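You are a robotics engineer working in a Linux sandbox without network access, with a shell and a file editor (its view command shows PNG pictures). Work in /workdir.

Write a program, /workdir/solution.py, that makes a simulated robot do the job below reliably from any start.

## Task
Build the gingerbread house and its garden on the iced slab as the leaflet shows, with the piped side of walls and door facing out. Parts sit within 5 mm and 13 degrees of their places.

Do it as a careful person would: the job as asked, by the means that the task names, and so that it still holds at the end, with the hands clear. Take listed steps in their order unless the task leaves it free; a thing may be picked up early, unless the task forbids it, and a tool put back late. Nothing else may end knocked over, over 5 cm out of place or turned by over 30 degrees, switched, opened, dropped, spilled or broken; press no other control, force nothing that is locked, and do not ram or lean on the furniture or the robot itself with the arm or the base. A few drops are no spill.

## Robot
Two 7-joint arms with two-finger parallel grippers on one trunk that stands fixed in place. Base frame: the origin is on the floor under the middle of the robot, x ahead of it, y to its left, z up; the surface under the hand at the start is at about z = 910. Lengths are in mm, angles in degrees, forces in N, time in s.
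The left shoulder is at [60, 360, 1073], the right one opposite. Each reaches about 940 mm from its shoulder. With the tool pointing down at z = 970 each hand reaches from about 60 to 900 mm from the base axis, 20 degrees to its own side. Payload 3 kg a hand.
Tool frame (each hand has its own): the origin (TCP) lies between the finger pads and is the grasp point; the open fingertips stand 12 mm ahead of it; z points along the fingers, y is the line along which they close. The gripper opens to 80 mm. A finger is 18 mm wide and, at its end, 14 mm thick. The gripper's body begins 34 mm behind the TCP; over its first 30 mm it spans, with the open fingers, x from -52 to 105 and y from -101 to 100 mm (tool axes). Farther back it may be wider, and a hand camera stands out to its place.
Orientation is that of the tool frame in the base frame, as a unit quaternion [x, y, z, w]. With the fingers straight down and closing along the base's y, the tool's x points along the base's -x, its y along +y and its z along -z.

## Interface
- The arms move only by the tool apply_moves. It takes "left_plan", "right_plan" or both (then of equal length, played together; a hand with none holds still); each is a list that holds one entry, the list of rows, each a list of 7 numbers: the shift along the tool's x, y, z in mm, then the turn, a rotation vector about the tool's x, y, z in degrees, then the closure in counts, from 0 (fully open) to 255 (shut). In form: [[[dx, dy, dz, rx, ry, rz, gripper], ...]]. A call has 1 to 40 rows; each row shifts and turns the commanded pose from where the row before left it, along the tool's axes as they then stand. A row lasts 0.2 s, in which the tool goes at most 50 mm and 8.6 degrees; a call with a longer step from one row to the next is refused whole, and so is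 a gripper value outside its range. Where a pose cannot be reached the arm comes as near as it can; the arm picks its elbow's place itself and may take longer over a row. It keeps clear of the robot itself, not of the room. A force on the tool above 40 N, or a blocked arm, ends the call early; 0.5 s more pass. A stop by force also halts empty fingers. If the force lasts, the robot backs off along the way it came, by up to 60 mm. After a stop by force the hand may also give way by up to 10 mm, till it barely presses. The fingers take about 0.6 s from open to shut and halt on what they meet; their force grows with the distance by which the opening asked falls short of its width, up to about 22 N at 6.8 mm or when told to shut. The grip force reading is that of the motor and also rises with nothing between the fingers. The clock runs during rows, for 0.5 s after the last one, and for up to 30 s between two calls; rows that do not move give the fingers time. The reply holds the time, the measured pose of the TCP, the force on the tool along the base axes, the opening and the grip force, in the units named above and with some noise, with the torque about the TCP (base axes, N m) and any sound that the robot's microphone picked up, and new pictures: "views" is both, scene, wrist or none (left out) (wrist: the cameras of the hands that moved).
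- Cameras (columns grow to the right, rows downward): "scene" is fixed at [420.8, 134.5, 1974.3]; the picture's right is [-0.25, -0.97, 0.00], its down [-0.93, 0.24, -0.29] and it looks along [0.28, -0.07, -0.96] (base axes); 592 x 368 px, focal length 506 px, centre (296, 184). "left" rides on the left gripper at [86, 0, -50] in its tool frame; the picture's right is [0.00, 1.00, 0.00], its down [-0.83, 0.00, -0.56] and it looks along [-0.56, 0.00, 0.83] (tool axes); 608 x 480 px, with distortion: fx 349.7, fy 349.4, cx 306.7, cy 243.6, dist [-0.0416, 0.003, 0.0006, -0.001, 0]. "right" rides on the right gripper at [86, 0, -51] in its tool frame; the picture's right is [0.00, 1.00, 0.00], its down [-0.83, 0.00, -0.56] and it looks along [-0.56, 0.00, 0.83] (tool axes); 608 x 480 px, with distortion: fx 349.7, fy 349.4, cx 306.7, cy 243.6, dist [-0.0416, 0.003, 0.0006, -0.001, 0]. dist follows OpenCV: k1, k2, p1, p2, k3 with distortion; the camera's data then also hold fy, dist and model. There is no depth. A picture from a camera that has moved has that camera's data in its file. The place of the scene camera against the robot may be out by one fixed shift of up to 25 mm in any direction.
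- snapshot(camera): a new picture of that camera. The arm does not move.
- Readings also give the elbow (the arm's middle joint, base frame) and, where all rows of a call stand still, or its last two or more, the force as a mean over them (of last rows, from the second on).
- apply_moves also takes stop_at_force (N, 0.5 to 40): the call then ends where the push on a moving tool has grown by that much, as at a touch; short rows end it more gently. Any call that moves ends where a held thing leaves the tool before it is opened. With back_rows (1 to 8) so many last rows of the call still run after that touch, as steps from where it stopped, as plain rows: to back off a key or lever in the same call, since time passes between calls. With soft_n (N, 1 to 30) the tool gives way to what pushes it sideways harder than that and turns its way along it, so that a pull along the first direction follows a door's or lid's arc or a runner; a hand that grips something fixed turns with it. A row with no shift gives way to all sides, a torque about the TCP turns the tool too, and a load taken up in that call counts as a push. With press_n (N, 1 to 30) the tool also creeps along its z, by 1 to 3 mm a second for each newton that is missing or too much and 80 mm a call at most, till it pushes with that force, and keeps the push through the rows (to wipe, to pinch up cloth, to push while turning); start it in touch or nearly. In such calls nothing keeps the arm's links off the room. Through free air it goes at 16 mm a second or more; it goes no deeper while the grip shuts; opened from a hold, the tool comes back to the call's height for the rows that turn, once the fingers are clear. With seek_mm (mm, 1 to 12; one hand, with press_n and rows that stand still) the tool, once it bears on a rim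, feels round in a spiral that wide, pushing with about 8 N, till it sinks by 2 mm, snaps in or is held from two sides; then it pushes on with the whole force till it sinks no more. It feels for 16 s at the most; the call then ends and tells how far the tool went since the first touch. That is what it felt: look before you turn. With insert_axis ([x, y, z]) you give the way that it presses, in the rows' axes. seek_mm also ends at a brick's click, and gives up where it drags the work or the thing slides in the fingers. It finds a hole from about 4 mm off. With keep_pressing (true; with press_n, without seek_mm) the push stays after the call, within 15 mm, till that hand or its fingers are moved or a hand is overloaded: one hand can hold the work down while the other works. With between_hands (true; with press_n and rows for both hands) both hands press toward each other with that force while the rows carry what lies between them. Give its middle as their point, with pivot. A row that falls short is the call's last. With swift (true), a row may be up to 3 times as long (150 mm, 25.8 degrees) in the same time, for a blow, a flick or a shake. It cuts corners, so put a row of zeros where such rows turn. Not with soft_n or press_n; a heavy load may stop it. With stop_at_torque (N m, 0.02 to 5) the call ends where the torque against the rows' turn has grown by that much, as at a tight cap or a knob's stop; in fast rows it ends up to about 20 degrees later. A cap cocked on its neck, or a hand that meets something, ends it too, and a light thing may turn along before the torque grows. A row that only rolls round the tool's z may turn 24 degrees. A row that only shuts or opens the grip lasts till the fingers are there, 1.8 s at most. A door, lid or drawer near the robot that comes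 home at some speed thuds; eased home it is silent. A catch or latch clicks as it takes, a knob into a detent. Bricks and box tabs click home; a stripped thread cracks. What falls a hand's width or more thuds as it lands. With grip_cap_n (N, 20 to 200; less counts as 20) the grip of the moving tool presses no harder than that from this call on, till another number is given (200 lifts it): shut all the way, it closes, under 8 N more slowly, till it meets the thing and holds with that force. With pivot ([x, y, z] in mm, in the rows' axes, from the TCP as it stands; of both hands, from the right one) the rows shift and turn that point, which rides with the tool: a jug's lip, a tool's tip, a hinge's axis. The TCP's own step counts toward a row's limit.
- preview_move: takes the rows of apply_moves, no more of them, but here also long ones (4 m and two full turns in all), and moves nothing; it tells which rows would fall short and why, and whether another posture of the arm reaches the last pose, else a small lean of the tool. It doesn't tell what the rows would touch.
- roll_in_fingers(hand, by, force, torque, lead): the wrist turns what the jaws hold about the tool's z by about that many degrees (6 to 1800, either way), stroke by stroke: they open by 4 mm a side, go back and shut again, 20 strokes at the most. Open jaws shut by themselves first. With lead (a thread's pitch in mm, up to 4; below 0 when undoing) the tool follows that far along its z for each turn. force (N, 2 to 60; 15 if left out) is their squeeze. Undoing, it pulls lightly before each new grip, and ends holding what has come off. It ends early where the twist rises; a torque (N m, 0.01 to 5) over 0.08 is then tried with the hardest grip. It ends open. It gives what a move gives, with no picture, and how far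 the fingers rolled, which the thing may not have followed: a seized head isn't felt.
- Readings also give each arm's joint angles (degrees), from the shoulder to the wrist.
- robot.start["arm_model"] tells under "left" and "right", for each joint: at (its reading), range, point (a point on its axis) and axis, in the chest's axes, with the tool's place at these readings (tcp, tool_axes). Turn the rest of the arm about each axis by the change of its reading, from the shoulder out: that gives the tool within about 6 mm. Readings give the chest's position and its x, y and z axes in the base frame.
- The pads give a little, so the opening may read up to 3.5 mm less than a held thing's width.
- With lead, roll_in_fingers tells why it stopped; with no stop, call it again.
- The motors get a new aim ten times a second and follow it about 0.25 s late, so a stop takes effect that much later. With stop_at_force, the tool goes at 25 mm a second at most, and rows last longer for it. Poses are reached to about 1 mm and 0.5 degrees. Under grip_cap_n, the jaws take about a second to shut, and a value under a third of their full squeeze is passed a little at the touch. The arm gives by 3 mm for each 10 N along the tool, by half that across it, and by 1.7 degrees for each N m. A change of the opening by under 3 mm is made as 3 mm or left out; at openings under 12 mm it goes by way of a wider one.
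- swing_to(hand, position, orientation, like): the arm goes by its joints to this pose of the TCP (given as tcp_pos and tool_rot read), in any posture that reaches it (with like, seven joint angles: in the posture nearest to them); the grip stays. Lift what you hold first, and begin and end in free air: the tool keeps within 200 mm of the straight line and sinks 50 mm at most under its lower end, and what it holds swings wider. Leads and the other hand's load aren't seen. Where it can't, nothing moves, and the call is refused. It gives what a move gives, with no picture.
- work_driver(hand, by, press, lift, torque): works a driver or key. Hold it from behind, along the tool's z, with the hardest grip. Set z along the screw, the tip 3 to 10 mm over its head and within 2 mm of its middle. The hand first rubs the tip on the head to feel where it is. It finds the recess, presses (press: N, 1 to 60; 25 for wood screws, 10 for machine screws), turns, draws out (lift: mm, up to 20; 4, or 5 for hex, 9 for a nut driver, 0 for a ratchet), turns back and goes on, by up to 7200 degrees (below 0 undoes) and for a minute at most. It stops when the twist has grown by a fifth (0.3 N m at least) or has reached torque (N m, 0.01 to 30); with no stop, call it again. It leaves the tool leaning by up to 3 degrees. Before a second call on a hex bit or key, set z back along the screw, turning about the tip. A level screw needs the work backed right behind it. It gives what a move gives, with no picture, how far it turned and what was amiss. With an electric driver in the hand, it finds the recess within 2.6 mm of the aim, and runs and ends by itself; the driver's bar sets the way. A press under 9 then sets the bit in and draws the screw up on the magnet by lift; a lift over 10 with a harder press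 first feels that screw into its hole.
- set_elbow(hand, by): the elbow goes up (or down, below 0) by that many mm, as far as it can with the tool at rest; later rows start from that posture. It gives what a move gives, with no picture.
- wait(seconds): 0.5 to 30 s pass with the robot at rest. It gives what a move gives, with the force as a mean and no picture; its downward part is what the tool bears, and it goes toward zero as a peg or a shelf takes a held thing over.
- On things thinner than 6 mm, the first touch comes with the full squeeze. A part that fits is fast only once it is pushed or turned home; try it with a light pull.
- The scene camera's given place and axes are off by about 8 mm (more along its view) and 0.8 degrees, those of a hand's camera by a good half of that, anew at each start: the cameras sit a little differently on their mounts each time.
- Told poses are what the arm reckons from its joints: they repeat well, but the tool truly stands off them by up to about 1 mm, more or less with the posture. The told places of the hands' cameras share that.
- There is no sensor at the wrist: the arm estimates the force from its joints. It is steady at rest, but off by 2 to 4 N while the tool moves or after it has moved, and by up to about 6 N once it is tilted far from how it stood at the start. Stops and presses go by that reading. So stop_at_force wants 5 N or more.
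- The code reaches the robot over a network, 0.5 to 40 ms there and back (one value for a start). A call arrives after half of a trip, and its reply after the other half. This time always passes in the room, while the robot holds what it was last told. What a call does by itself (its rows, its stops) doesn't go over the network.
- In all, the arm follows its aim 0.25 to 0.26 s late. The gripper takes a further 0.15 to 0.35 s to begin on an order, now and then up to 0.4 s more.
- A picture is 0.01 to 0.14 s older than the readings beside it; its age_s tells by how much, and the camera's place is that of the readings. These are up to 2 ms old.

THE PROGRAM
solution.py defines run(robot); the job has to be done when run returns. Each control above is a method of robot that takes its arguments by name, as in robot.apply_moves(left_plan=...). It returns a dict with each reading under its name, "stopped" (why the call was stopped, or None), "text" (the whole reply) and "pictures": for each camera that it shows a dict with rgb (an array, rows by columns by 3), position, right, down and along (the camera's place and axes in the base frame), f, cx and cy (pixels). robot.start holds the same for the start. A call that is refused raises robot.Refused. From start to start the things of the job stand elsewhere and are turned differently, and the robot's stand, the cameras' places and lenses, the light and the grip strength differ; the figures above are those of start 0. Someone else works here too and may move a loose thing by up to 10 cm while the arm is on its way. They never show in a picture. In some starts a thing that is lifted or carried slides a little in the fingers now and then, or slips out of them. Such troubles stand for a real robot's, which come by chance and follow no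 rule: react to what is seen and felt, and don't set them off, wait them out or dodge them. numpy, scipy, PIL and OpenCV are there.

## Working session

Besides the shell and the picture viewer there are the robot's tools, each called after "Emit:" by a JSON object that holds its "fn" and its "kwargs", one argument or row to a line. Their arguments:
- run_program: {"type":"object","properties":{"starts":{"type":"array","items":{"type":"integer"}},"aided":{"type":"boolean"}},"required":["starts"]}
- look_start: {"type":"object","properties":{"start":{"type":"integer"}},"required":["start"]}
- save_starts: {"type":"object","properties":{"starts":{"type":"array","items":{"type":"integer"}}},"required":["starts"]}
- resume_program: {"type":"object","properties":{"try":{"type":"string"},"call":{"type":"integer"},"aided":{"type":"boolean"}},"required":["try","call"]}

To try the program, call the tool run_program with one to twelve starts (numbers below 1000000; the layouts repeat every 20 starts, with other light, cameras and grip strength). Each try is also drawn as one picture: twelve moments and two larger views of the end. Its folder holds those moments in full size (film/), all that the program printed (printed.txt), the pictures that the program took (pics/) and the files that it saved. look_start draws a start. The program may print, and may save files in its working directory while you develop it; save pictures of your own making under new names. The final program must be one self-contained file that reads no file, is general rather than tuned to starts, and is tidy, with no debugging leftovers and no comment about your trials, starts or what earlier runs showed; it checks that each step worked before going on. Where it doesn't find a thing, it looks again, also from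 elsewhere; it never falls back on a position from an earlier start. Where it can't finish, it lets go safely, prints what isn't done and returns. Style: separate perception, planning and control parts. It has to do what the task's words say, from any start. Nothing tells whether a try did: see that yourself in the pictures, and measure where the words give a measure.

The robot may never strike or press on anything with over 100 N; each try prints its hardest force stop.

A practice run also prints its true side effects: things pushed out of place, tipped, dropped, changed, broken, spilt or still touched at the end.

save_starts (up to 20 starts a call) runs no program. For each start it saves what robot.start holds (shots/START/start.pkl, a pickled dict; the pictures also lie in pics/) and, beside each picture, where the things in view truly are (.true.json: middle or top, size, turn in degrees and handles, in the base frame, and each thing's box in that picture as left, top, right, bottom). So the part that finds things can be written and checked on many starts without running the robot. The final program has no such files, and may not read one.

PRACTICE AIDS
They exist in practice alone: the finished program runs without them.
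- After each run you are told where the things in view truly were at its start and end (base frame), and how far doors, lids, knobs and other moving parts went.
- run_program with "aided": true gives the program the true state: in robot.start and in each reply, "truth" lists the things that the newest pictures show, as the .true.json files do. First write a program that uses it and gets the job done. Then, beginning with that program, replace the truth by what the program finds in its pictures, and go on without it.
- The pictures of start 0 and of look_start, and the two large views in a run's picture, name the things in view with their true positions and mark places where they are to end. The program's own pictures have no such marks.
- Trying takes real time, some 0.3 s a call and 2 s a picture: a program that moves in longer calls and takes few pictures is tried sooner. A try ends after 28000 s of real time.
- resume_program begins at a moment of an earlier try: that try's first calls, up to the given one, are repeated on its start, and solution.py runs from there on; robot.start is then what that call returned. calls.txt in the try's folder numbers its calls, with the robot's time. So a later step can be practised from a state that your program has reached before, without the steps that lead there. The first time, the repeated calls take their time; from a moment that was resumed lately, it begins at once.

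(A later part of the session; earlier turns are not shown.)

Emit:
{"fn": "run_program", "kwargs": {
  "starts": [42,43,47,48,49,51,53,54]
}}

```text
start 42: the program ran to its end; ended at 105 s after 50 calls; force stops 0; side effects: none; picture: runs/008_start42/film.png
truly, at the start (base frame, mm): iced cake slab middle [722.0, -63.0, 919.0], turned -91.0 degrees; plain gable wall middle [860.0, 339.0, 968.0], turned -84.0 degrees; star gable wall middle [815.0, 334.0, 968.0], turned -84.0 degrees; gingerbread side wall middle [770.0, 329.0, 950.0], turned -84.0 degrees; gingerbread roof panel middle [825.0, -280.0, 944.0], turned -90.0 degrees; gingerbread fence middle [681.0, 319.0, 941.0], turned -84.0 degrees; peppermint stick middle [717.0, -275.0, 953.0], turned -90.0 degrees; gingerbread side wall middle [725.0, 324.0, 950.0], turned -84.0 degrees; gingerbread roof panel middle [825.0, -365.0, 944.0], turned -90.0 degrees; gingerbread fence middle [636.0, 314.0, 941.0], turned -84.0 degrees; peppermint stick middle [717.0, -325.0, 953.0], turned -90.0 degrees; wafer roll middle [628.0, -154.0, 934.0], turned -54.0 degrees; chocolate door middle [725.0, 188.0, 947.0], turned -84.0 degrees; gingerbread chimney middle [717.0, -455.0, 977.0], turned -90.0 degrees; green tree biscuit middle [874.0, 205.0, 956.0], turned -84.0 degrees; white tree biscuit middle [800.0, 196.0, 961.0], turned -84.0 degrees
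truly, at the end (base frame, mm): iced cake slab middle [722.0, -63.0, 919.0], turned -91.0 degrees; plain gable wall middle [860.0, 339.0, 968.0], turned -84.0 degrees; star gable wall middle [815.0, 334.0, 968.0], turned -84.0 degrees; gingerbread side wall middle [770.0, 329.0, 950.0], turned -84.0 degrees; gingerbread roof panel middle [825.0, -280.0, 944.0], turned -90.0 degrees; gingerbread fence middle [681.0, 319.0, 941.0], turned -84.0 degrees; peppermint stick middle [717.0, -275.0, 953.0], turned -90.0 degrees; gingerbread side wall middle [725.0, 324.0, 950.0], turned -84.0 degrees; gingerbread roof panel middle [825.0, -365.0, 944.0], turned -90.0 degrees; gingerbread fence middle [636.0, 314.0, 941.0], turned -84.0 degrees; peppermint stick middle [717.0, -325.0, 953.0], turned -90.0 degrees; wafer roll middle [628.0, -154.0, 934.0], turned -54.0 degrees; chocolate door middle [725.0, 188.0, 947.0], turned -84.0 degrees; gingerbread chimney middle [717.0, -455.0, 977.0], turned -90.0 degrees; green tree biscuit middle [874.0, 205.0, 956.0], turned -84.0 degrees; white tree biscuit middle [800.0, 196.0, 961.0], turned -84.0 degrees
[0 1s]   fit [1, 2] slab 667/1146 d[-5.88  3.66  2.89 -0.   -0.   -0.59]
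[8 3s]   fit [1, 3, 4, 5, 6] slab 3349/3519 d[-1.51  5.67 -0.45 -0.    0.   -0.18]
[17 4s]   fit [2, 7, 8, 9, 10] slab 3146/3273 d[-0.27 -0.27 -0.92 -0.    0.   -0.01]
[21 5s]   fit [11, 12] rack 1126/1778 d[ 3.27 -0.16  1.26  0.    0.    0.27]
[25 6s]   fit [13, 14] board 1141/1498 d[ 2.74 -2.14  0.3  -0.    0.    0.07]
[25 18s] left [ 2.87 -2.43  0.79 -0.08  0.28  0.26] [0.9  1.01 1.11]
[25 18s] right [-2.87  4.16  0.39 -0.71  0.6   0.48] [0.93 0.99 1.1 ]
[25 18s] slab [724.9  -62.85 920.52] [0. 0. 1.] -0.7755842524254154
[25 18s] rack [754.14 267.19 921.26] [ 0. -0.  1.] 6.268611275597046
[25 18s] board [ 751.09 -364.72  923.3 ] [0. 0. 1.] 0.07025149623840692
[25 18s] wafer roll [801.17 137.67 916.6 ] [0.99 0.13 0.  ] 7.499999999999999
[25 18s] red gumdrop [ 581.01 -445.99  920.44] [-1.    0.   -0.09] -7.016709298534876e-15
[25 18s] green gumdrop [ 546.51 -372.49  922.5 ] [0. 0. 1.] 0.0
[25 18s] yellow gumdrop [ 638.51 -211.49  928.5 ] [0. 0. 1.] 0.0
[28 19s] wafer roll 15
[30 19s] wafer roll 16
[32 19s] wafer roll 17
[34 19s] red gumdrop 18
[36 19s] red gumdrop 19
[38 19s] red gumdrop 20
[40 20s] green gumdrop 21
[42 20s] green gumdrop 22
[44 20s] green gumdrop 23
[46 20s] yellow gumdrop 24
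[48 20s] yellow gumdrop 25
[50 20s] yellow gumdrop 26

start 43: the program ran to its end; ended at 108 s after 50 calls; force stops 0; side effects: none; picture: runs/008_start43/film.png
truly, at the start (base frame, mm): iced cake slab middle [699.0, -15.0, 919.0], turned -95.0 degrees; plain gable wall middle [781.0, 391.0, 968.0], turned -78.0 degrees; star gable wall middle [737.0, 382.0, 968.0], turned -78.0 degrees; gingerbread side wall middle [693.0, 373.0, 950.0], turned -78.0 degrees; gingerbread roof panel middle [781.0, -228.0, 944.0], turned -91.0 degrees; gingerbread fence middle [605.0, 355.0, 941.0], turned -78.0 degrees; peppermint stick middle [673.0, -221.0, 953.0], turned -91.0 degrees; gingerbread side wall middle [649.0, 364.0, 950.0], turned -78.0 degrees; gingerbread roof panel middle [779.0, -313.0, 944.0], turned -91.0 degrees; gingerbread fence middle [561.0, 345.0, 941.0], turned -78.0 degrees; peppermint stick middle [672.0, -271.0, 953.0], turned -91.0 degrees; wafer roll middle [889.0, -341.0, 916.0], turned -16.0 degrees; chocolate door middle [662.0, 229.0, 947.0], turned -78.0 degrees; gingerbread chimney middle [669.0, -401.0, 977.0], turned -91.0 degrees; green tree biscuit middle [809.0, 259.0, 956.0], turned -78.0 degrees; white tree biscuit middle [736.0, 244.0, 961.0], turned -78.0 degrees
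truly, at the end (base frame, mm): iced cake slab middle [699.0, -15.0, 919.0], turned -95.0 degrees; plain gable wall middle [781.0, 391.0, 968.0], turned -78.0 degrees; star gable wall middle [737.0, 382.0, 968.0], turned -78.0 degrees; gingerbread side wall middle [693.0, 373.0, 950.0], turned -78.0 degrees; gingerbread roof panel middle [781.0, -228.0, 944.0], turned -91.0 degrees; gingerbread fence middle [605.0, 355.0, 941.0], turned -78.0 degrees; peppermint stick middle [673.0, -221.0, 953.0], turned -91.0 degrees; gingerbread side wall middle [649.0, 364.0, 950.0], turned -78.0 degrees; gingerbread roof panel middle [779.0, -313.0, 944.0], turned -91.0 degrees; gingerbread fence middle [561.0, 345.0, 941.0], turned -78.0 degrees; peppermint stick middle [672.0, -271.0, 953.0], turned -91.0 degrees; wafer roll middle [889.0, -341.0, 916.0], turned -16.0 degrees; chocolate door middle [662.0, 229.0, 947.0], turned -78.0 degrees; gingerbread chimney middle [669.0, -401.0, 977.0], turned -91.0 degrees; green tree biscuit middle [809.0, 259.0, 956.0], turned -78.0 degrees; white tree biscuit middle [736.0, 244.0, 961.0], turned -78.0 degrees
[0 1s]   fit [1, 2] slab 1172/1182 d[-1.21 -2.83  4.61  0.    0.   -0.9 ]
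[8 3s]   fit [1, 3, 4, 5, 6] slab 3527/3547 d[ 2.17 -0.16 -2.14 -0.    0.    0.17]
[17 4s]   fit [2, 7, 8, 9, 10] slab 3310/3346 d[ 0.53  0.15 -0.3   0.   -0.   -0.04]
[21 5s]   fit [11, 12] rack 1122/1790 d[ 1.95  0.26  0.88  0.   -0.   -0.31]
[25 6s]   fit [13, 14] board 1112/1544 d[ 0.89  1.17  1.21 -0.    0.   -1.25]
[25 19s] left [-1.73 -1.13  3.75 -0.54 -0.17 -0.31] [0.9  1.01 1.12]
[25 19s] right [ 1.18 -1.01 10.48  0.11  0.35  0.02] [0.93 0.98 1.11]
[25 19s] slab [701.33 -14.91 921.18] [ 0. -0.  1.] -4.767614003749936
[25 19s] rack [683.27 309.65 920.88] [-0. -0.  1.] 11.691999948671286
[25 19s] board [ 704.84 -311.25  924.21] [0. 0. 1.] -1.2493837980744809
[25 19s] wafer roll [630.17 160.17 916.6 ] [0.97 0.26 0.  ] 14.999999999999998
[25 19s] red gumdrop [ 532.51 -445.49  922.5 ] [0. 0. 1.] 0.0
[25 19s] green gumdrop [ 601.01 -308.49  934.5 ] [0. 0. 1.] 0.0
[25 19s] yellow gumdrop [ 648.51 -333.99  934.5 ] [0. 0. 1.] 0.0
[28 19s] wafer roll 15
[30 19s] wafer roll 16
[32 19s] wafer roll 17
[34 20s] red gumdrop 18
[36 20s] red gumdrop 19
[38 20s] red gumdrop 20
[40 20s] green gumdrop 21
[42 20s] green gumdrop 22
[44 20s] green gumdrop 23
[46 21s] yellow gumdrop 24
[48 21s] yellow gumdrop 25
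[50 21s] yellow gumdrop 26

start 47: the program ran to its end; ended at 90 s after 43 calls; force stops 0; side effects: none; picture: runs/008_start47/film.png
truly, at the start (base frame, mm): iced cake slab middle [685.0, 40.0, 919.0], turned -91.0 degrees; plain gable wall middle [806.0, 437.0, 968.0], turned -86.0 degrees; star gable wall middle [761.0, 434.0, 968.0], turned -86.0 degrees; gingerbread side wall middle [716.0, 431.0, 950.0], turned -86.0 degrees; gingerbread roof panel middle [775.0, -180.0, 944.0], turned -90.0 degrees; gingerbread fence middle [626.0, 425.0, 941.0], turned -86.0 degrees; peppermint stick middle [667.0, -175.0, 953.0], turned -90.0 degrees; gingerbread side wall middle [671.0, 428.0, 950.0], turned -86.0 degrees; gingerbread roof panel middle [775.0, -265.0, 944.0], turned -90.0 degrees; gingerbread fence middle [581.0, 422.0, 941.0], turned -86.0 degrees; peppermint stick middle [667.0, -225.0, 953.0], turned -90.0 degrees; wafer roll middle [693.0, -427.0, 916.0], turned 109.0 degrees; chocolate door middle [665.0, 292.0, 947.0], turned -86.0 degrees; gingerbread chimney middle [667.0, -355.0, 977.0], turned -90.0 degrees; green tree biscuit middle [815.0, 302.0, 956.0], turned -86.0 degrees; white tree biscuit middle [740.0, 297.0, 961.0], turned -86.0 degrees
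truly, at the end (base frame, mm): iced cake slab middle [685.0, 40.0, 919.0], turned -91.0 degrees; plain gable wall middle [806.0, 437.0, 968.0], turned -86.0 degrees; star gable wall middle [761.0, 434.0, 968.0], turned -86.0 degrees; gingerbread side wall middle [716.0, 431.0, 950.0], turned -86.0 degrees; gingerbread roof panel middle [775.0, -180.0, 944.0], turned -90.0 degrees; gingerbread fence middle [626.0, 425.0, 941.0], turned -86.0 degrees; peppermint stick middle [667.0, -175.0, 953.0], turned -90.0 degrees; gingerbread side wall middle [671.0, 428.0, 950.0], turned -86.0 degrees; gingerbread roof panel middle [775.0, -265.0, 944.0], turned -90.0 degrees; gingerbread fence middle [581.0, 422.0, 941.0], turned -86.0 degrees; chocolate door middle [665.0, 292.0, 947.0], turned -86.0 degrees; green tree biscuit middle [815.0, 302.0, 956.0], turned -86.0 degrees; white tree biscuit middle [740.0, 297.0, 961.0], turned -86.0 degrees; red gumdrop middle [869.0, -278.0, 922.0], turned 99.0 degrees; green gumdrop middle [528.0, -221.0, 922.0], turned 2.0 degrees; yellow gumdrop middle [872.0, -238.0, 922.0], turned 171.0 degrees
[0 1s]   fit [1, 2] slab 1078/1088 d[ 0.39 -2.77  1.18  0.   -0.   -1.36]
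[8 3s]   fit [1, 3, 4, 5, 6] slab 3544/3569 d[-1.66  2.14 -0.52  0.    0.    0.28]
[17 4s]   fit [2, 7, 8, 9, 10] slab 3116/3156 d[ 1.49 -0.59 -0.11 -0.   -0.    0.07]
[21 5s]   fit [11, 12] rack 982/1688 d[ 1.56 -1.06  0.81 -0.    0.    0.82]
[25 6s]   fit [13, 14] board 1095/1482 d[-0.47 -1.93 -0.14 -0.   -0.    0.03]
[25 18s] left [ 1.23  1.73 -0.3   0.18  0.3  -0.32] [0.91 1.01 1.09]
[25 18s] right [ 0.22  2.26 -2.43  0.75 -0.17 -0.2 ] [0.9  1.   1.12]
[25 18s] slab [687.76  39.54 919.55] [-0. -0.  1.] -1.0090539680454897
[25 18s] rack [695.63 368.74 920.81] [0. 0. 1.] 3.823468648526079
[25 18s] board [ 700.51 -265.03  922.86] [-0.  0.  1.] 0.026143788903602076
[25 18s] wafer roll [900.67 218.17 928.6 ] [0.26 0.97 0.  ] 75.0
[25 18s] red gumdrop [ 870.51 -281.49  920.44] [ 0.5  -0.86 -0.09] 120.00000000000001
[25 18s] green gumdrop [ 528.51 -220.99  922.5 ] [0. 0. 1.] 0.0
[25 18s] yellow gumdrop [ 877.01 -239.99  920.44] [ 0.86 -0.5  -0.09] 149.99999999999997
[25 18s] the right camera cannot get a view
[25 18s] the right camera cannot get a view
[25 18s] the right camera cannot get a view
[27 19s] red gumdrop 15
[29 19s] red gumdrop 16
[31 19s] red gumdrop 17
[33 19s] green gumdrop 18
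[35 19s] green gumdrop 19
[37 19s] green gumdrop 20
[39 19s] yellow gumdrop 21
[41 20s] yellow gumdrop 22
[43 20s] yellow gumdrop 23

start 48: the program ran to its end; ended at 104 s after 50 calls; force stops 0; side effects: none; picture: runs/008_start48/film.png
truly, at the start (base frame, mm): iced cake slab middle [707.0, 52.0, 919.0], turned -90.0 degrees; plain gable wall middle [812.0, 430.0, 968.0], turned -84.0 degrees; star gable wall middle [767.0, 426.0, 968.0], turned -84.0 degrees; gingerbread side wall middle [722.0, 422.0, 950.0], turned -84.0 degrees; gingerbread roof panel middle [783.0, -163.0, 944.0], turned -90.0 degrees; gingerbread fence middle [632.0, 413.0, 941.0], turned -84.0 degrees; peppermint stick middle [675.0, -158.0, 953.0], turned -90.0 degrees; gingerbread side wall middle [677.0, 417.0, 950.0], turned -84.0 degrees; gingerbread roof panel middle [783.0, -248.0, 944.0], turned -90.0 degrees; gingerbread fence middle [588.0, 409.0, 941.0], turned -84.0 degrees; peppermint stick middle [675.0, -208.0, 953.0], turned -90.0 degrees; wafer roll middle [727.0, -85.0, 933.0], turned -56.0 degrees; chocolate door middle [675.0, 281.0, 947.0], turned -84.0 degrees; gingerbread chimney middle [676.0, -338.0, 977.0], turned -90.0 degrees; green tree biscuit middle [825.0, 296.0, 956.0], turned -84.0 degrees; white tree biscuit middle [750.0, 289.0, 961.0], turned -84.0 degrees
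truly, at the end (base frame, mm): iced cake slab middle [707.0, 52.0, 919.0], turned -90.0 degrees; plain gable wall middle [812.0, 430.0, 968.0], turned -84.0 degrees; star gable wall middle [767.0, 426.0, 968.0], turned -84.0 degrees; gingerbread side wall middle [722.0, 422.0, 950.0], turned -84.0 degrees; gingerbread roof panel middle [783.0, -163.0, 944.0], turned -90.0 degrees; gingerbread fence middle [632.0, 413.0, 941.0], turned -84.0 degrees; peppermint stick middle [675.0, -158.0, 953.0], turned -90.0 degrees; gingerbread side wall middle [677.0, 417.0, 950.0], turned -84.0 degrees; gingerbread roof panel middle [783.0, -248.0, 944.0], turned -90.0 degrees; gingerbread fence middle [588.0, 409.0, 941.0], turned -84.0 degrees; peppermint stick middle [675.0, -208.0, 953.0], turned -90.0 degrees; wafer roll middle [727.0, -85.0, 933.0], turned -56.0 degrees; chocolate door middle [675.0, 281.0, 947.0], turned -84.0 degrees; gingerbread chimney middle [676.0, -338.0, 977.0], turned -90.0 degrees; green tree biscuit middle [825.0, 296.0, 956.0], turned -84.0 degrees; white tree biscuit middle [750.0, 289.0, 961.0], turned -84.0 degrees
[0 1s]   fit [1, 2] slab 818/1280 d[-6.78  2.83  7.59 -0.   -0.    0.12]
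[8 3s]   fit [1, 3, 4, 5, 6] slab 3537/3552 d[-0.85  5.09 -3.91 -0.   -0.    0.2 ]
[17 4s]   fit [2, 7, 8, 9, 10] slab 3292/3328 d[-0.59 -1.4  -0.77 -0.   -0.   -0.06]
[21 5s]   fit [11, 12] rack 940/1778 d[ 3.78 -0.49  0.88 -0.   -0.   -0.33]
[25 6s]   fit [13, 14] board 1149/1616 d[ 0.59 -2.42  1.68 -0.    0.    0.3 ]
[25 20s] left [ 4.4  -3.51  5.38  0.38 -0.19 -0.21] [0.89 1.   1.14]
[25 20s] right [ 0.49  3.16  5.26 -0.67  0.3   0.  ] [0.92 0.99 1.11]
[25 20s] slab [709.28  51.32 921.91] [-0.  0.  1.] 0.2602872236659142
[25 20s] rack [706.06 359.75 920.88] [-0.  0.  1.] 5.671190149693441
[25 20s] board [ 708.73 -248.18  924.68] [0. 0. 1.] 0.3003318133706605
[25 20s] wafer roll [744.67 230.17 916.6 ] [0.99 0.13 0.  ] 7.499999999999999
[25 20s] red gumdrop [ 891.51 -238.49  920.44] [-0.86  0.5  -0.09] -29.999999999999996
[25 20s] green gumdrop [ 724.01 -420.49  928.5 ] [0. 0. 1.] 0.0
[25 20s] yellow gumdrop [ 506.01 -252.99  922.5 ] [0. 0. 1.] 0.0
[28 20s] wafer roll 15
[30 20s] wafer roll 16
[32 20s] wafer roll 17
[34 20s] red gumdrop 18
[36 21s] red gumdrop 19
[38 21s] red gumdrop 20
[40 21s] green gumdrop 21
[42 21s] green gumdrop 22
[44 21s] green gumdrop 23
[46 21s] yellow gumdrop 24
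[48 21s] yellow gumdrop 25
[50 22s] yellow gumdrop 26

start 49: the program ran to its end; ended at 98 s after 48 calls; force stops 0; side effects: none; picture: runs/008_start49/film.png
truly, at the start (base frame, mm): iced cake slab middle [689.0, 32.0, 919.0], turned -94.0 degrees; plain gable wall middle [811.0, 423.0, 968.0], turned -88.0 degrees; star gable wall middle [766.0, 421.0, 968.0], turned -88.0 degrees; gingerbread side wall middle [722.0, 420.0, 950.0], turned -88.0 degrees; gingerbread roof panel middle [755.0, -190.0, 944.0], turned -87.0 degrees; gingerbread fence middle [632.0, 416.0, 941.0], turned -88.0 degrees; peppermint stick middle [646.0, -191.0, 953.0], turned -87.0 degrees; gingerbread side wall middle [677.0, 418.0, 950.0], turned -88.0 degrees; gingerbread roof panel middle [759.0, -275.0, 944.0], turned -87.0 degrees; gingerbread fence middle [587.0, 415.0, 941.0], turned -88.0 degrees; peppermint stick middle [649.0, -241.0, 953.0], turned -87.0 degrees; wafer roll middle [743.0, -372.0, 933.0], turned -169.0 degrees; chocolate door middle [666.0, 283.0, 947.0], turned -88.0 degrees; gingerbread chimney middle [655.0, -370.0, 977.0], turned -87.0 degrees; green tree biscuit middle [816.0, 288.0, 956.0], turned -88.0 degrees; white tree biscuit middle [741.0, 285.0, 961.0], turned -88.0 degrees
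truly, at the end (base frame, mm): iced cake slab middle [689.0, 32.0, 919.0], turned -94.0 degrees; plain gable wall middle [811.0, 423.0, 968.0], turned -88.0 degrees; star gable wall middle [766.0, 421.0, 968.0], turned -88.0 degrees; gingerbread side wall middle [722.0, 420.0, 950.0], turned -88.0 degrees; gingerbread roof panel middle [755.0, -190.0, 944.0], turned -87.0 degrees; gingerbread fence middle [632.0, 416.0, 941.0], turned -88.0 degrees; peppermint stick middle [646.0, -191.0, 953.0], turned -87.0 degrees; gingerbread side wall middle [677.0, 418.0, 950.0], turned -88.0 degrees; gingerbread roof panel middle [759.0, -275.0, 944.0], turned -87.0 degrees; gingerbread fence middle [587.0, 415.0, 941.0], turned -88.0 degrees; peppermint stick middle [649.0, -241.0, 953.0], turned -87.0 degrees; wafer roll middle [743.0, -372.0, 933.0], turned -169.0 degrees; chocolate door middle [666.0, 283.0, 947.0], turned -88.0 degrees; gingerbread chimney middle [655.0, -370.0, 977.0], turned -87.0 degrees; green tree biscuit middle [816.0, 288.0, 956.0], turned -88.0 degrees; white tree biscuit middle [741.0, 285.0, 961.0], turned -88.0 degrees
[0 1s]   fit [1, 2] slab 1114/1121 d[ 1.48 -2.5  -2.19 -0.   -0.    0.46]
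[8 3s]   fit [1, 3, 4, 5, 6] slab 3570/3577 d[ 1.93 -2.29  1.51 -0.    0.   -0.16]
[17 4s]   fit [2, 7, 8, 9, 10] slab 3224/3253 d[ 0.78 -0.7   0.13  0.    0.    0.15]
[21 5s]   fit [11, 12] rack 977/1726 d[ 1.16 -0.28 -0.41 -0.    0.   -1.19]
[25 6s]   fit [13, 14] board 1067/1473 d[ 1.6  -0.22 -1.06 -0.   -0.   -0.16]
[25 19s] left [-6.16  0.36  0.14 -0.08  0.12  0.22] [0.94 0.98 1.09]
[25 19s] right [ 2.44  3.82 -1.04  0.02 -0.14  0.22] [0.92 0.99 1.11]
[25 19s] slab [691.31  31.43 918.45] [0. 0. 1.] -3.5521888250074922
[25 19s] rack [698.45 358.6  919.59] [0. 0. 1.] 1.8087074007441162
[25 19s] board [ 683.86 -279.13  921.94] [-0.  0.  1.] 2.842735969644091
[25 19s] wafer roll [892.17 196.17 928.6 ] [0.26 0.97 0.  ] 75.0
[25 19s] red gumdrop [ 897.01 -257.49  920.44] [ 0.86 -0.5  -0.09] 149.99999999999997
[25 19s] green gumdrop [ 500.51 -173.49  922.5 ] [0. 0. 1.] 0.0
[25 19s] yellow gumdrop [ 849.01 -312.99  920.44] [ 1.    0.   -0.09] 180.0
[27 19s] wafer roll 15
[28 19s] wafer roll 16
[30 20s] wafer roll 17
[32 20s] red gumdrop 18
[34 20s] red gumdrop 19
[36 20s] red gumdrop 20
[38 20s] green gumdrop 21
[40 20s] green gumdrop 22
[42 21s] green gumdrop 23
[44 21s] yellow gumdrop 24
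[46 21s] yellow gumdrop 25
[48 21s] yellow gumdrop 26

start 51: the program ran to its end; ended at 99 s after 49 calls; force stops 0; side effects: none; picture: runs/008_start51/film.png
truly, at the start (base frame, mm): iced cake slab middle [672.0, 137.0, 919.0], turned -90.0 degrees; plain gable wall middle [799.0, 525.0, 968.0], turned -91.0 degrees; star gable wall middle [754.0, 526.0, 968.0], turned -91.0 degrees; gingerbread side wall middle [709.0, 528.0, 950.0], turned -91.0 degrees; gingerbread roof panel middle [764.0, -89.0, 944.0], turned -93.0 degrees; gingerbread fence middle [619.0, 530.0, 941.0], turned -91.0 degrees; peppermint stick middle [656.0, -78.0, 953.0], turned -93.0 degrees; gingerbread side wall middle [664.0, 529.0, 950.0], turned -91.0 degrees; gingerbread roof panel middle [760.0, -174.0, 944.0], turned -93.0 degrees; gingerbread fence middle [574.0, 531.0, 941.0], turned -91.0 degrees; peppermint stick middle [654.0, -128.0, 953.0], turned -93.0 degrees; wafer roll middle [698.0, 19.0, 934.0], turned 93.0 degrees; chocolate door middle [645.0, 394.0, 947.0], turned -91.0 degrees; gingerbread chimney middle [647.0, -258.0, 977.0], turned -93.0 degrees; green tree biscuit middle [795.0, 390.0, 956.0], turned -91.0 degrees; white tree biscuit middle [720.0, 392.0, 961.0], turned -91.0 degrees
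truly, at the end (base frame, mm): iced cake slab middle [672.0, 137.0, 919.0], turned -90.0 degrees; plain gable wall middle [799.0, 525.0, 968.0], turned -91.0 degrees; star gable wall middle [754.0, 526.0, 968.0], turned -91.0 degrees; gingerbread side wall middle [709.0, 528.0, 950.0], turned -91.0 degrees; gingerbread roof panel middle [764.0, -89.0, 944.0], turned -93.0 degrees; gingerbread fence middle [619.0, 530.0, 941.0], turned -91.0 degrees; peppermint stick middle [656.0, -78.0, 953.0], turned -93.0 degrees; gingerbread side wall middle [664.0, 529.0, 950.0], turned -91.0 degrees; gingerbread fence middle [574.0, 531.0, 941.0], turned -91.0 degrees; wafer roll middle [698.0, 19.0, 934.0], turned 93.0 degrees; chocolate door middle [645.0, 394.0, 947.0], turned -91.0 degrees; gingerbread chimney middle [647.0, -258.0, 977.0], turned -93.0 degrees; green tree biscuit middle [795.0, 390.0, 956.0], turned -91.0 degrees; white tree biscuit middle [720.0, 392.0, 961.0], turned -91.0 degrees; yellow gumdrop middle [655.0, -13.0, 920.0], turned 177.0 degrees; sweet board middle [685.0, -170.0, 923.0], turned -93.0 degrees
[0 1s]   fit [1, 2] slab 1042/1055 d[-2.92 -2.69  2.38 -0.    0.    0.08]
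[8 3s]   fit [1, 3, 4, 5, 6] slab 3548/3550 d[ 2.17 -0.6  -1.43 -0.    0.   -0.26]
[17 4s]   fit [2, 7, 8, 9, 10] slab 3104/3131 d[ 0.03 -0.58 -0.36 -0.    0.    0.01]
[21 5s]   fit [11, 12] rack 945/1684 d[ 4.72  1.1   1.09 -0.    0.   -1.53]
[25 6s]   fit [13, 14] board 1106/1501 d[-1.08 -0.82  0.09 -0.   -0.    0.2 ]
[25 19s] left [ 4.27  1.69 -2.01  0.15 -0.31  0.52] [0.92 1.   1.1 ]
[25 19s] right [-3.85  0.37  7.33 -0.23  0.2  -0.05] [0.91 1.01 1.1 ]
[25 19s] slab [674.29 136.27 919.59] [0. 0. 1.] -0.17530834676934498
[25 19s] rack [683.52 467.42 921.09] [0. 0. 1.] -1.5275355045414512
[25 19s] board [ 684.79 -170.49  923.09] [-0.  0.  1.] -2.795185401397203
[25 19s] wafer roll [615.17 -28.83 916.6 ] [1. 0. 0.] 0.0
[25 19s] red gumdrop [ 515.01 -252.49  920.44] [-1.    0.   -0.09] -7.016709298534876e-15
[25 19s] green gumdrop [ 575.01 -161.49  934.5 ] [0. 0. 1.] 0.0
[25 19s] yellow gumdrop [652.51 -15.49 928.5 ] [0. 0. 1.] 0.0
[27 19s] wafer roll 15
[29 19s] wafer roll 16
[31 19s] wafer roll 17
[33 19s] red gumdrop 18
[35 20s] red gumdrop 19
[37 20s] red gumdrop 20
[39 20s] green gumdrop 21
[41 20s] green gumdrop 22
[43 20s] green gumdrop 23
[45 20s] yellow gumdrop 24
[47 21s] yellow gumdrop 25
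[49 21s] yellow gumdrop 26

start 53: the program ran to its end; ended at 103 s after 50 calls; force stops 0; side effects: none; picture: runs/008_start53/film.png
truly, at the start (base frame, mm): iced cake slab middle [743.0, 97.0, 919.0], turned -91.0 degrees; plain gable wall middle [819.0, 472.0, 968.0], turned -83.0 degrees; star gable wall middle [774.0, 467.0, 968.0], turned -83.0 degrees; gingerbread side wall middle [729.0, 462.0, 950.0], turned -83.0 degrees; gingerbread roof panel middle [833.0, -117.0, 944.0], turned -87.0 degrees; gingerbread fence middle [640.0, 451.0, 941.0], turned -83.0 degrees; peppermint stick middle [725.0, -117.0, 953.0], turned -87.0 degrees; gingerbread side wall middle [685.0, 456.0, 950.0], turned -83.0 degrees; gingerbread roof panel middle [838.0, -202.0, 944.0], turned -87.0 degrees; gingerbread fence middle [595.0, 446.0, 941.0], turned -83.0 degrees; peppermint stick middle [728.0, -167.0, 953.0], turned -87.0 degrees; wafer roll middle [901.0, -323.0, 928.0], turned 143.0 degrees; chocolate door middle [686.0, 321.0, 947.0], turned -83.0 degrees; gingerbread chimney middle [734.0, -297.0, 977.0], turned -87.0 degrees; green tree biscuit middle [835.0, 338.0, 956.0], turned -83.0 degrees; white tree biscuit middle [760.0, 329.0, 961.0], turned -83.0 degrees
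truly, at the end (base frame, mm): iced cake slab middle [743.0, 97.0, 919.0], turned -91.0 degrees; plain gable wall middle [819.0, 472.0, 968.0], turned -83.0 degrees; star gable wall middle [774.0, 467.0, 968.0], turned -83.0 degrees; gingerbread side wall middle [729.0, 462.0, 950.0], turned -83.0 degrees; gingerbread roof panel middle [833.0, -117.0, 944.0], turned -87.0 degrees; gingerbread fence middle [640.0, 451.0, 941.0], turned -83.0 degrees; peppermint stick middle [725.0, -117.0, 953.0], turned -87.0 degrees; gingerbread side wall middle [685.0, 456.0, 950.0], turned -83.0 degrees; gingerbread roof panel middle [838.0, -202.0, 944.0], turned -87.0 degrees; gingerbread fence middle [595.0, 446.0, 941.0], turned -83.0 degrees; peppermint stick middle [728.0, -167.0, 953.0], turned -87.0 degrees; wafer roll middle [901.0, -323.0, 928.0], turned 143.0 degrees; chocolate door middle [686.0, 321.0, 947.0], turned -83.0 degrees; gingerbread chimney middle [734.0, -297.0, 977.0], turned -87.0 degrees; green tree biscuit middle [835.0, 338.0, 956.0], turned -83.0 degrees; white tree biscuit middle [760.0, 329.0, 961.0], turned -83.0 degrees
[0 1s]   fit [1, 2] slab 1270/1303 d[-1.84 -0.38  2.22 -0.    0.    1.14]
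[8 3s]   fit [1, 3, 4, 5, 6] slab 3465/3486 d[-0.7   3.37 -0.33 -0.    0.    0.21]
[17 4s]   fit [2, 7, 8, 9, 10] slab 3452/3485 d[ 0.43 -1.12 -0.16 -0.    0.   -0.  ]
[21 5s]   fit [11, 12] rack 1003/1890 d[ 5.75  0.53  0.64  0.   -0.    0.84]
[25 6s]   fit [13, 14] board 1115/1530 d[ 0.35 -1.33  0.74 -0.    0.   -0.01]
[25 19s] left [ 1.15 -3.15 -1.34 -0.01  0.57  0.2 ] [0.92 0.99 1.11]
[25 19s] right [-3.6   0.57  1.34 -0.32  0.45 -0.23] [0.91 1.01 1.1 ]
[25 19s] slab [745.39  95.95 920.73] [0. 0. 1.] -0.6545847166493343
[25 19s] rack [713.41 399.65 920.64] [-0. -0.  1.] 6.841711391601475
[25 19s] board [ 763.81 -205.17  923.74] [0. 0. 1.] 2.993757105498142
[25 19s] wafer roll [804.17 272.67 916.6 ] [0.99 0.13 0.  ] 7.499999999999999
[25 19s] red gumdrop [586.51  57.01 922.5 ] [0. 0. 1.] 0.0
[25 19s] green gumdrop [ 548.51 -105.49  928.5 ] [0. 0. 1.] 0.0
[25 19s] yellow gumdrop [ 619.01 -145.99  934.5 ] [0. 0. 1.] 0.0
[28 19s] wafer roll 15
[30 20s] wafer roll 16
[32 20s] wafer roll 17
[34 20s] red gumdrop 18
[36 20s] red gumdrop 19
[38 20s] red gumdrop 20
[40 20s] green gumdrop 21
[42 20s] green gumdrop 22
[44 21s] green gumdrop 23
[46 21s] yellow gumdrop 24
[48 21s] yellow gumdrop 25
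[50 21s] yellow gumdrop 26

start 54: the program ran to its end; ended at 105 s after 50 calls; force stops 0; side effects: none; picture: runs/008_start54/film.png
truly, at the start (base frame, mm): iced cake slab middle [725.0, 27.0, 919.0], turned -94.0 degrees; plain gable wall middle [788.0, 430.0, 968.0], turned -85.0 degrees; star gable wall middle [744.0, 426.0, 968.0], turned -85.0 degrees; gingerbread side wall middle [699.0, 422.0, 950.0], turned -85.0 degrees; gingerbread roof panel middle [763.0, -187.0, 944.0], turned -88.0 degrees; gingerbread fence middle [609.0, 415.0, 941.0], turned -85.0 degrees; peppermint stick middle [655.0, -185.0, 953.0], turned -88.0 degrees; gingerbread side wall middle [654.0, 419.0, 950.0], turned -85.0 degrees; gingerbread roof panel middle [766.0, -272.0, 944.0], turned -88.0 degrees; gingerbread fence middle [564.0, 412.0, 941.0], turned -85.0 degrees; peppermint stick middle [657.0, -235.0, 953.0], turned -88.0 degrees; wafer roll middle [692.0, -462.0, 916.0], turned -26.0 degrees; chocolate door middle [650.0, 283.0, 947.0], turned -85.0 degrees; gingerbread chimney middle [661.0, -365.0, 977.0], turned -88.0 degrees; green tree biscuit middle [799.0, 295.0, 956.0], turned -85.0 degrees; white tree biscuit middle [725.0, 289.0, 961.0], turned -85.0 degrees
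truly, at the end (base frame, mm): iced cake slab middle [725.0, 27.0, 919.0], turned -94.0 degrees; plain gable wall middle [788.0, 430.0, 968.0], turned -85.0 degrees; star gable wall middle [744.0, 426.0, 968.0], turned -85.0 degrees; gingerbread side wall middle [699.0, 422.0, 950.0], turned -85.0 degrees; gingerbread roof panel middle [763.0, -187.0, 944.0], turned -88.0 degrees; gingerbread fence middle [609.0, 415.0, 941.0], turned -85.0 degrees; peppermint stick middle [655.0, -185.0, 953.0], turned -88.0 degrees; gingerbread side wall middle [654.0, 419.0, 950.0], turned -85.0 degrees; gingerbread roof panel middle [766.0, -272.0, 944.0], turned -88.0 degrees; gingerbread fence middle [564.0, 412.0, 941.0], turned -85.0 degrees; peppermint stick middle [657.0, -235.0, 953.0], turned -88.0 degrees; wafer roll middle [692.0, -462.0, 916.0], turned -26.0 degrees; chocolate door middle [650.0, 283.0, 947.0], turned -85.0 degrees; gingerbread chimney middle [661.0, -365.0, 977.0], turned -88.0 degrees; green tree biscuit middle [799.0, 295.0, 956.0], turned -85.0 degrees; white tree biscuit middle [725.0, 289.0, 961.0], turned -85.0 degrees
[0 1s]   fit [1, 2] slab 1202/1212 d[-6.7  -1.81  5.83 -0.   -0.    0.13]
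[8 3s]   fit [1, 3, 4, 5, 6] slab 3473/3489 d[ 2.97  2.56 -1.89 -0.    0.   -0.28]
[17 4s]   fit [2, 7, 8, 9, 10] slab 3276/3305 d[ 0.54  0.37 -1.55 -0.    0.    0.1 ]
[21 5s]   fit [11, 12] rack 834/1647 d[-15.43  -0.53   0.34  -0.    -0.     1.59]
[25 6s]   fit [13, 14] board 1165/1637 d[ 0.4   0.48  1.13 -0.    0.   -1.13]
[25 19s] left [2.95 4.51 6.82 0.09 0.06 0.25] [0.96 0.98 1.07]
[25 19s] right [ 0.02  0.75 -0.94  0.33  0.13 -0.09] [0.92 1.   1.1 ]
[25 19s] slab [726.89  26.38 921.38] [0. 0. 1.] -4.046388433317209
[25 19s] rack [681.29 359.26 920.34] [-0.  0.  1.] 4.593253636775341
[25 19s] board [ 691.67 -274.15  924.13] [0. 0. 1.] 1.8729398037218974
[25 19s] wafer roll [771.17 234.17 916.6 ] [0.99 0.13 0.  ] 7.499999999999999
[25 19s] red gumdrop [ 509.01 -356.49  928.5 ] [0. 0. 1.] 0.0
[25 19s] green gumdrop [ 727.51 -419.49  932.44] [-0.   -1.   -0.09] 89.99999999999999
[25 19s] yellow gumdrop [517.01  86.51 922.5 ] [0. 0. 1.] 0.0
[28 19s] wafer roll 15
[30 19s] wafer roll 16
[32 19s] wafer roll 17
[34 19s] red gumdrop 18
[36 20s] red gumdrop 19
[38 20s] red gumdrop 20
[40 20s] green gumdrop 21
[42 20s] green gumdrop 22
[44 20s] green gumdrop 23
[46 20s] yellow gumdrop 24
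[48 20s] yellow gumdrop 25
[50 21s] yellow gumdrop 26
```

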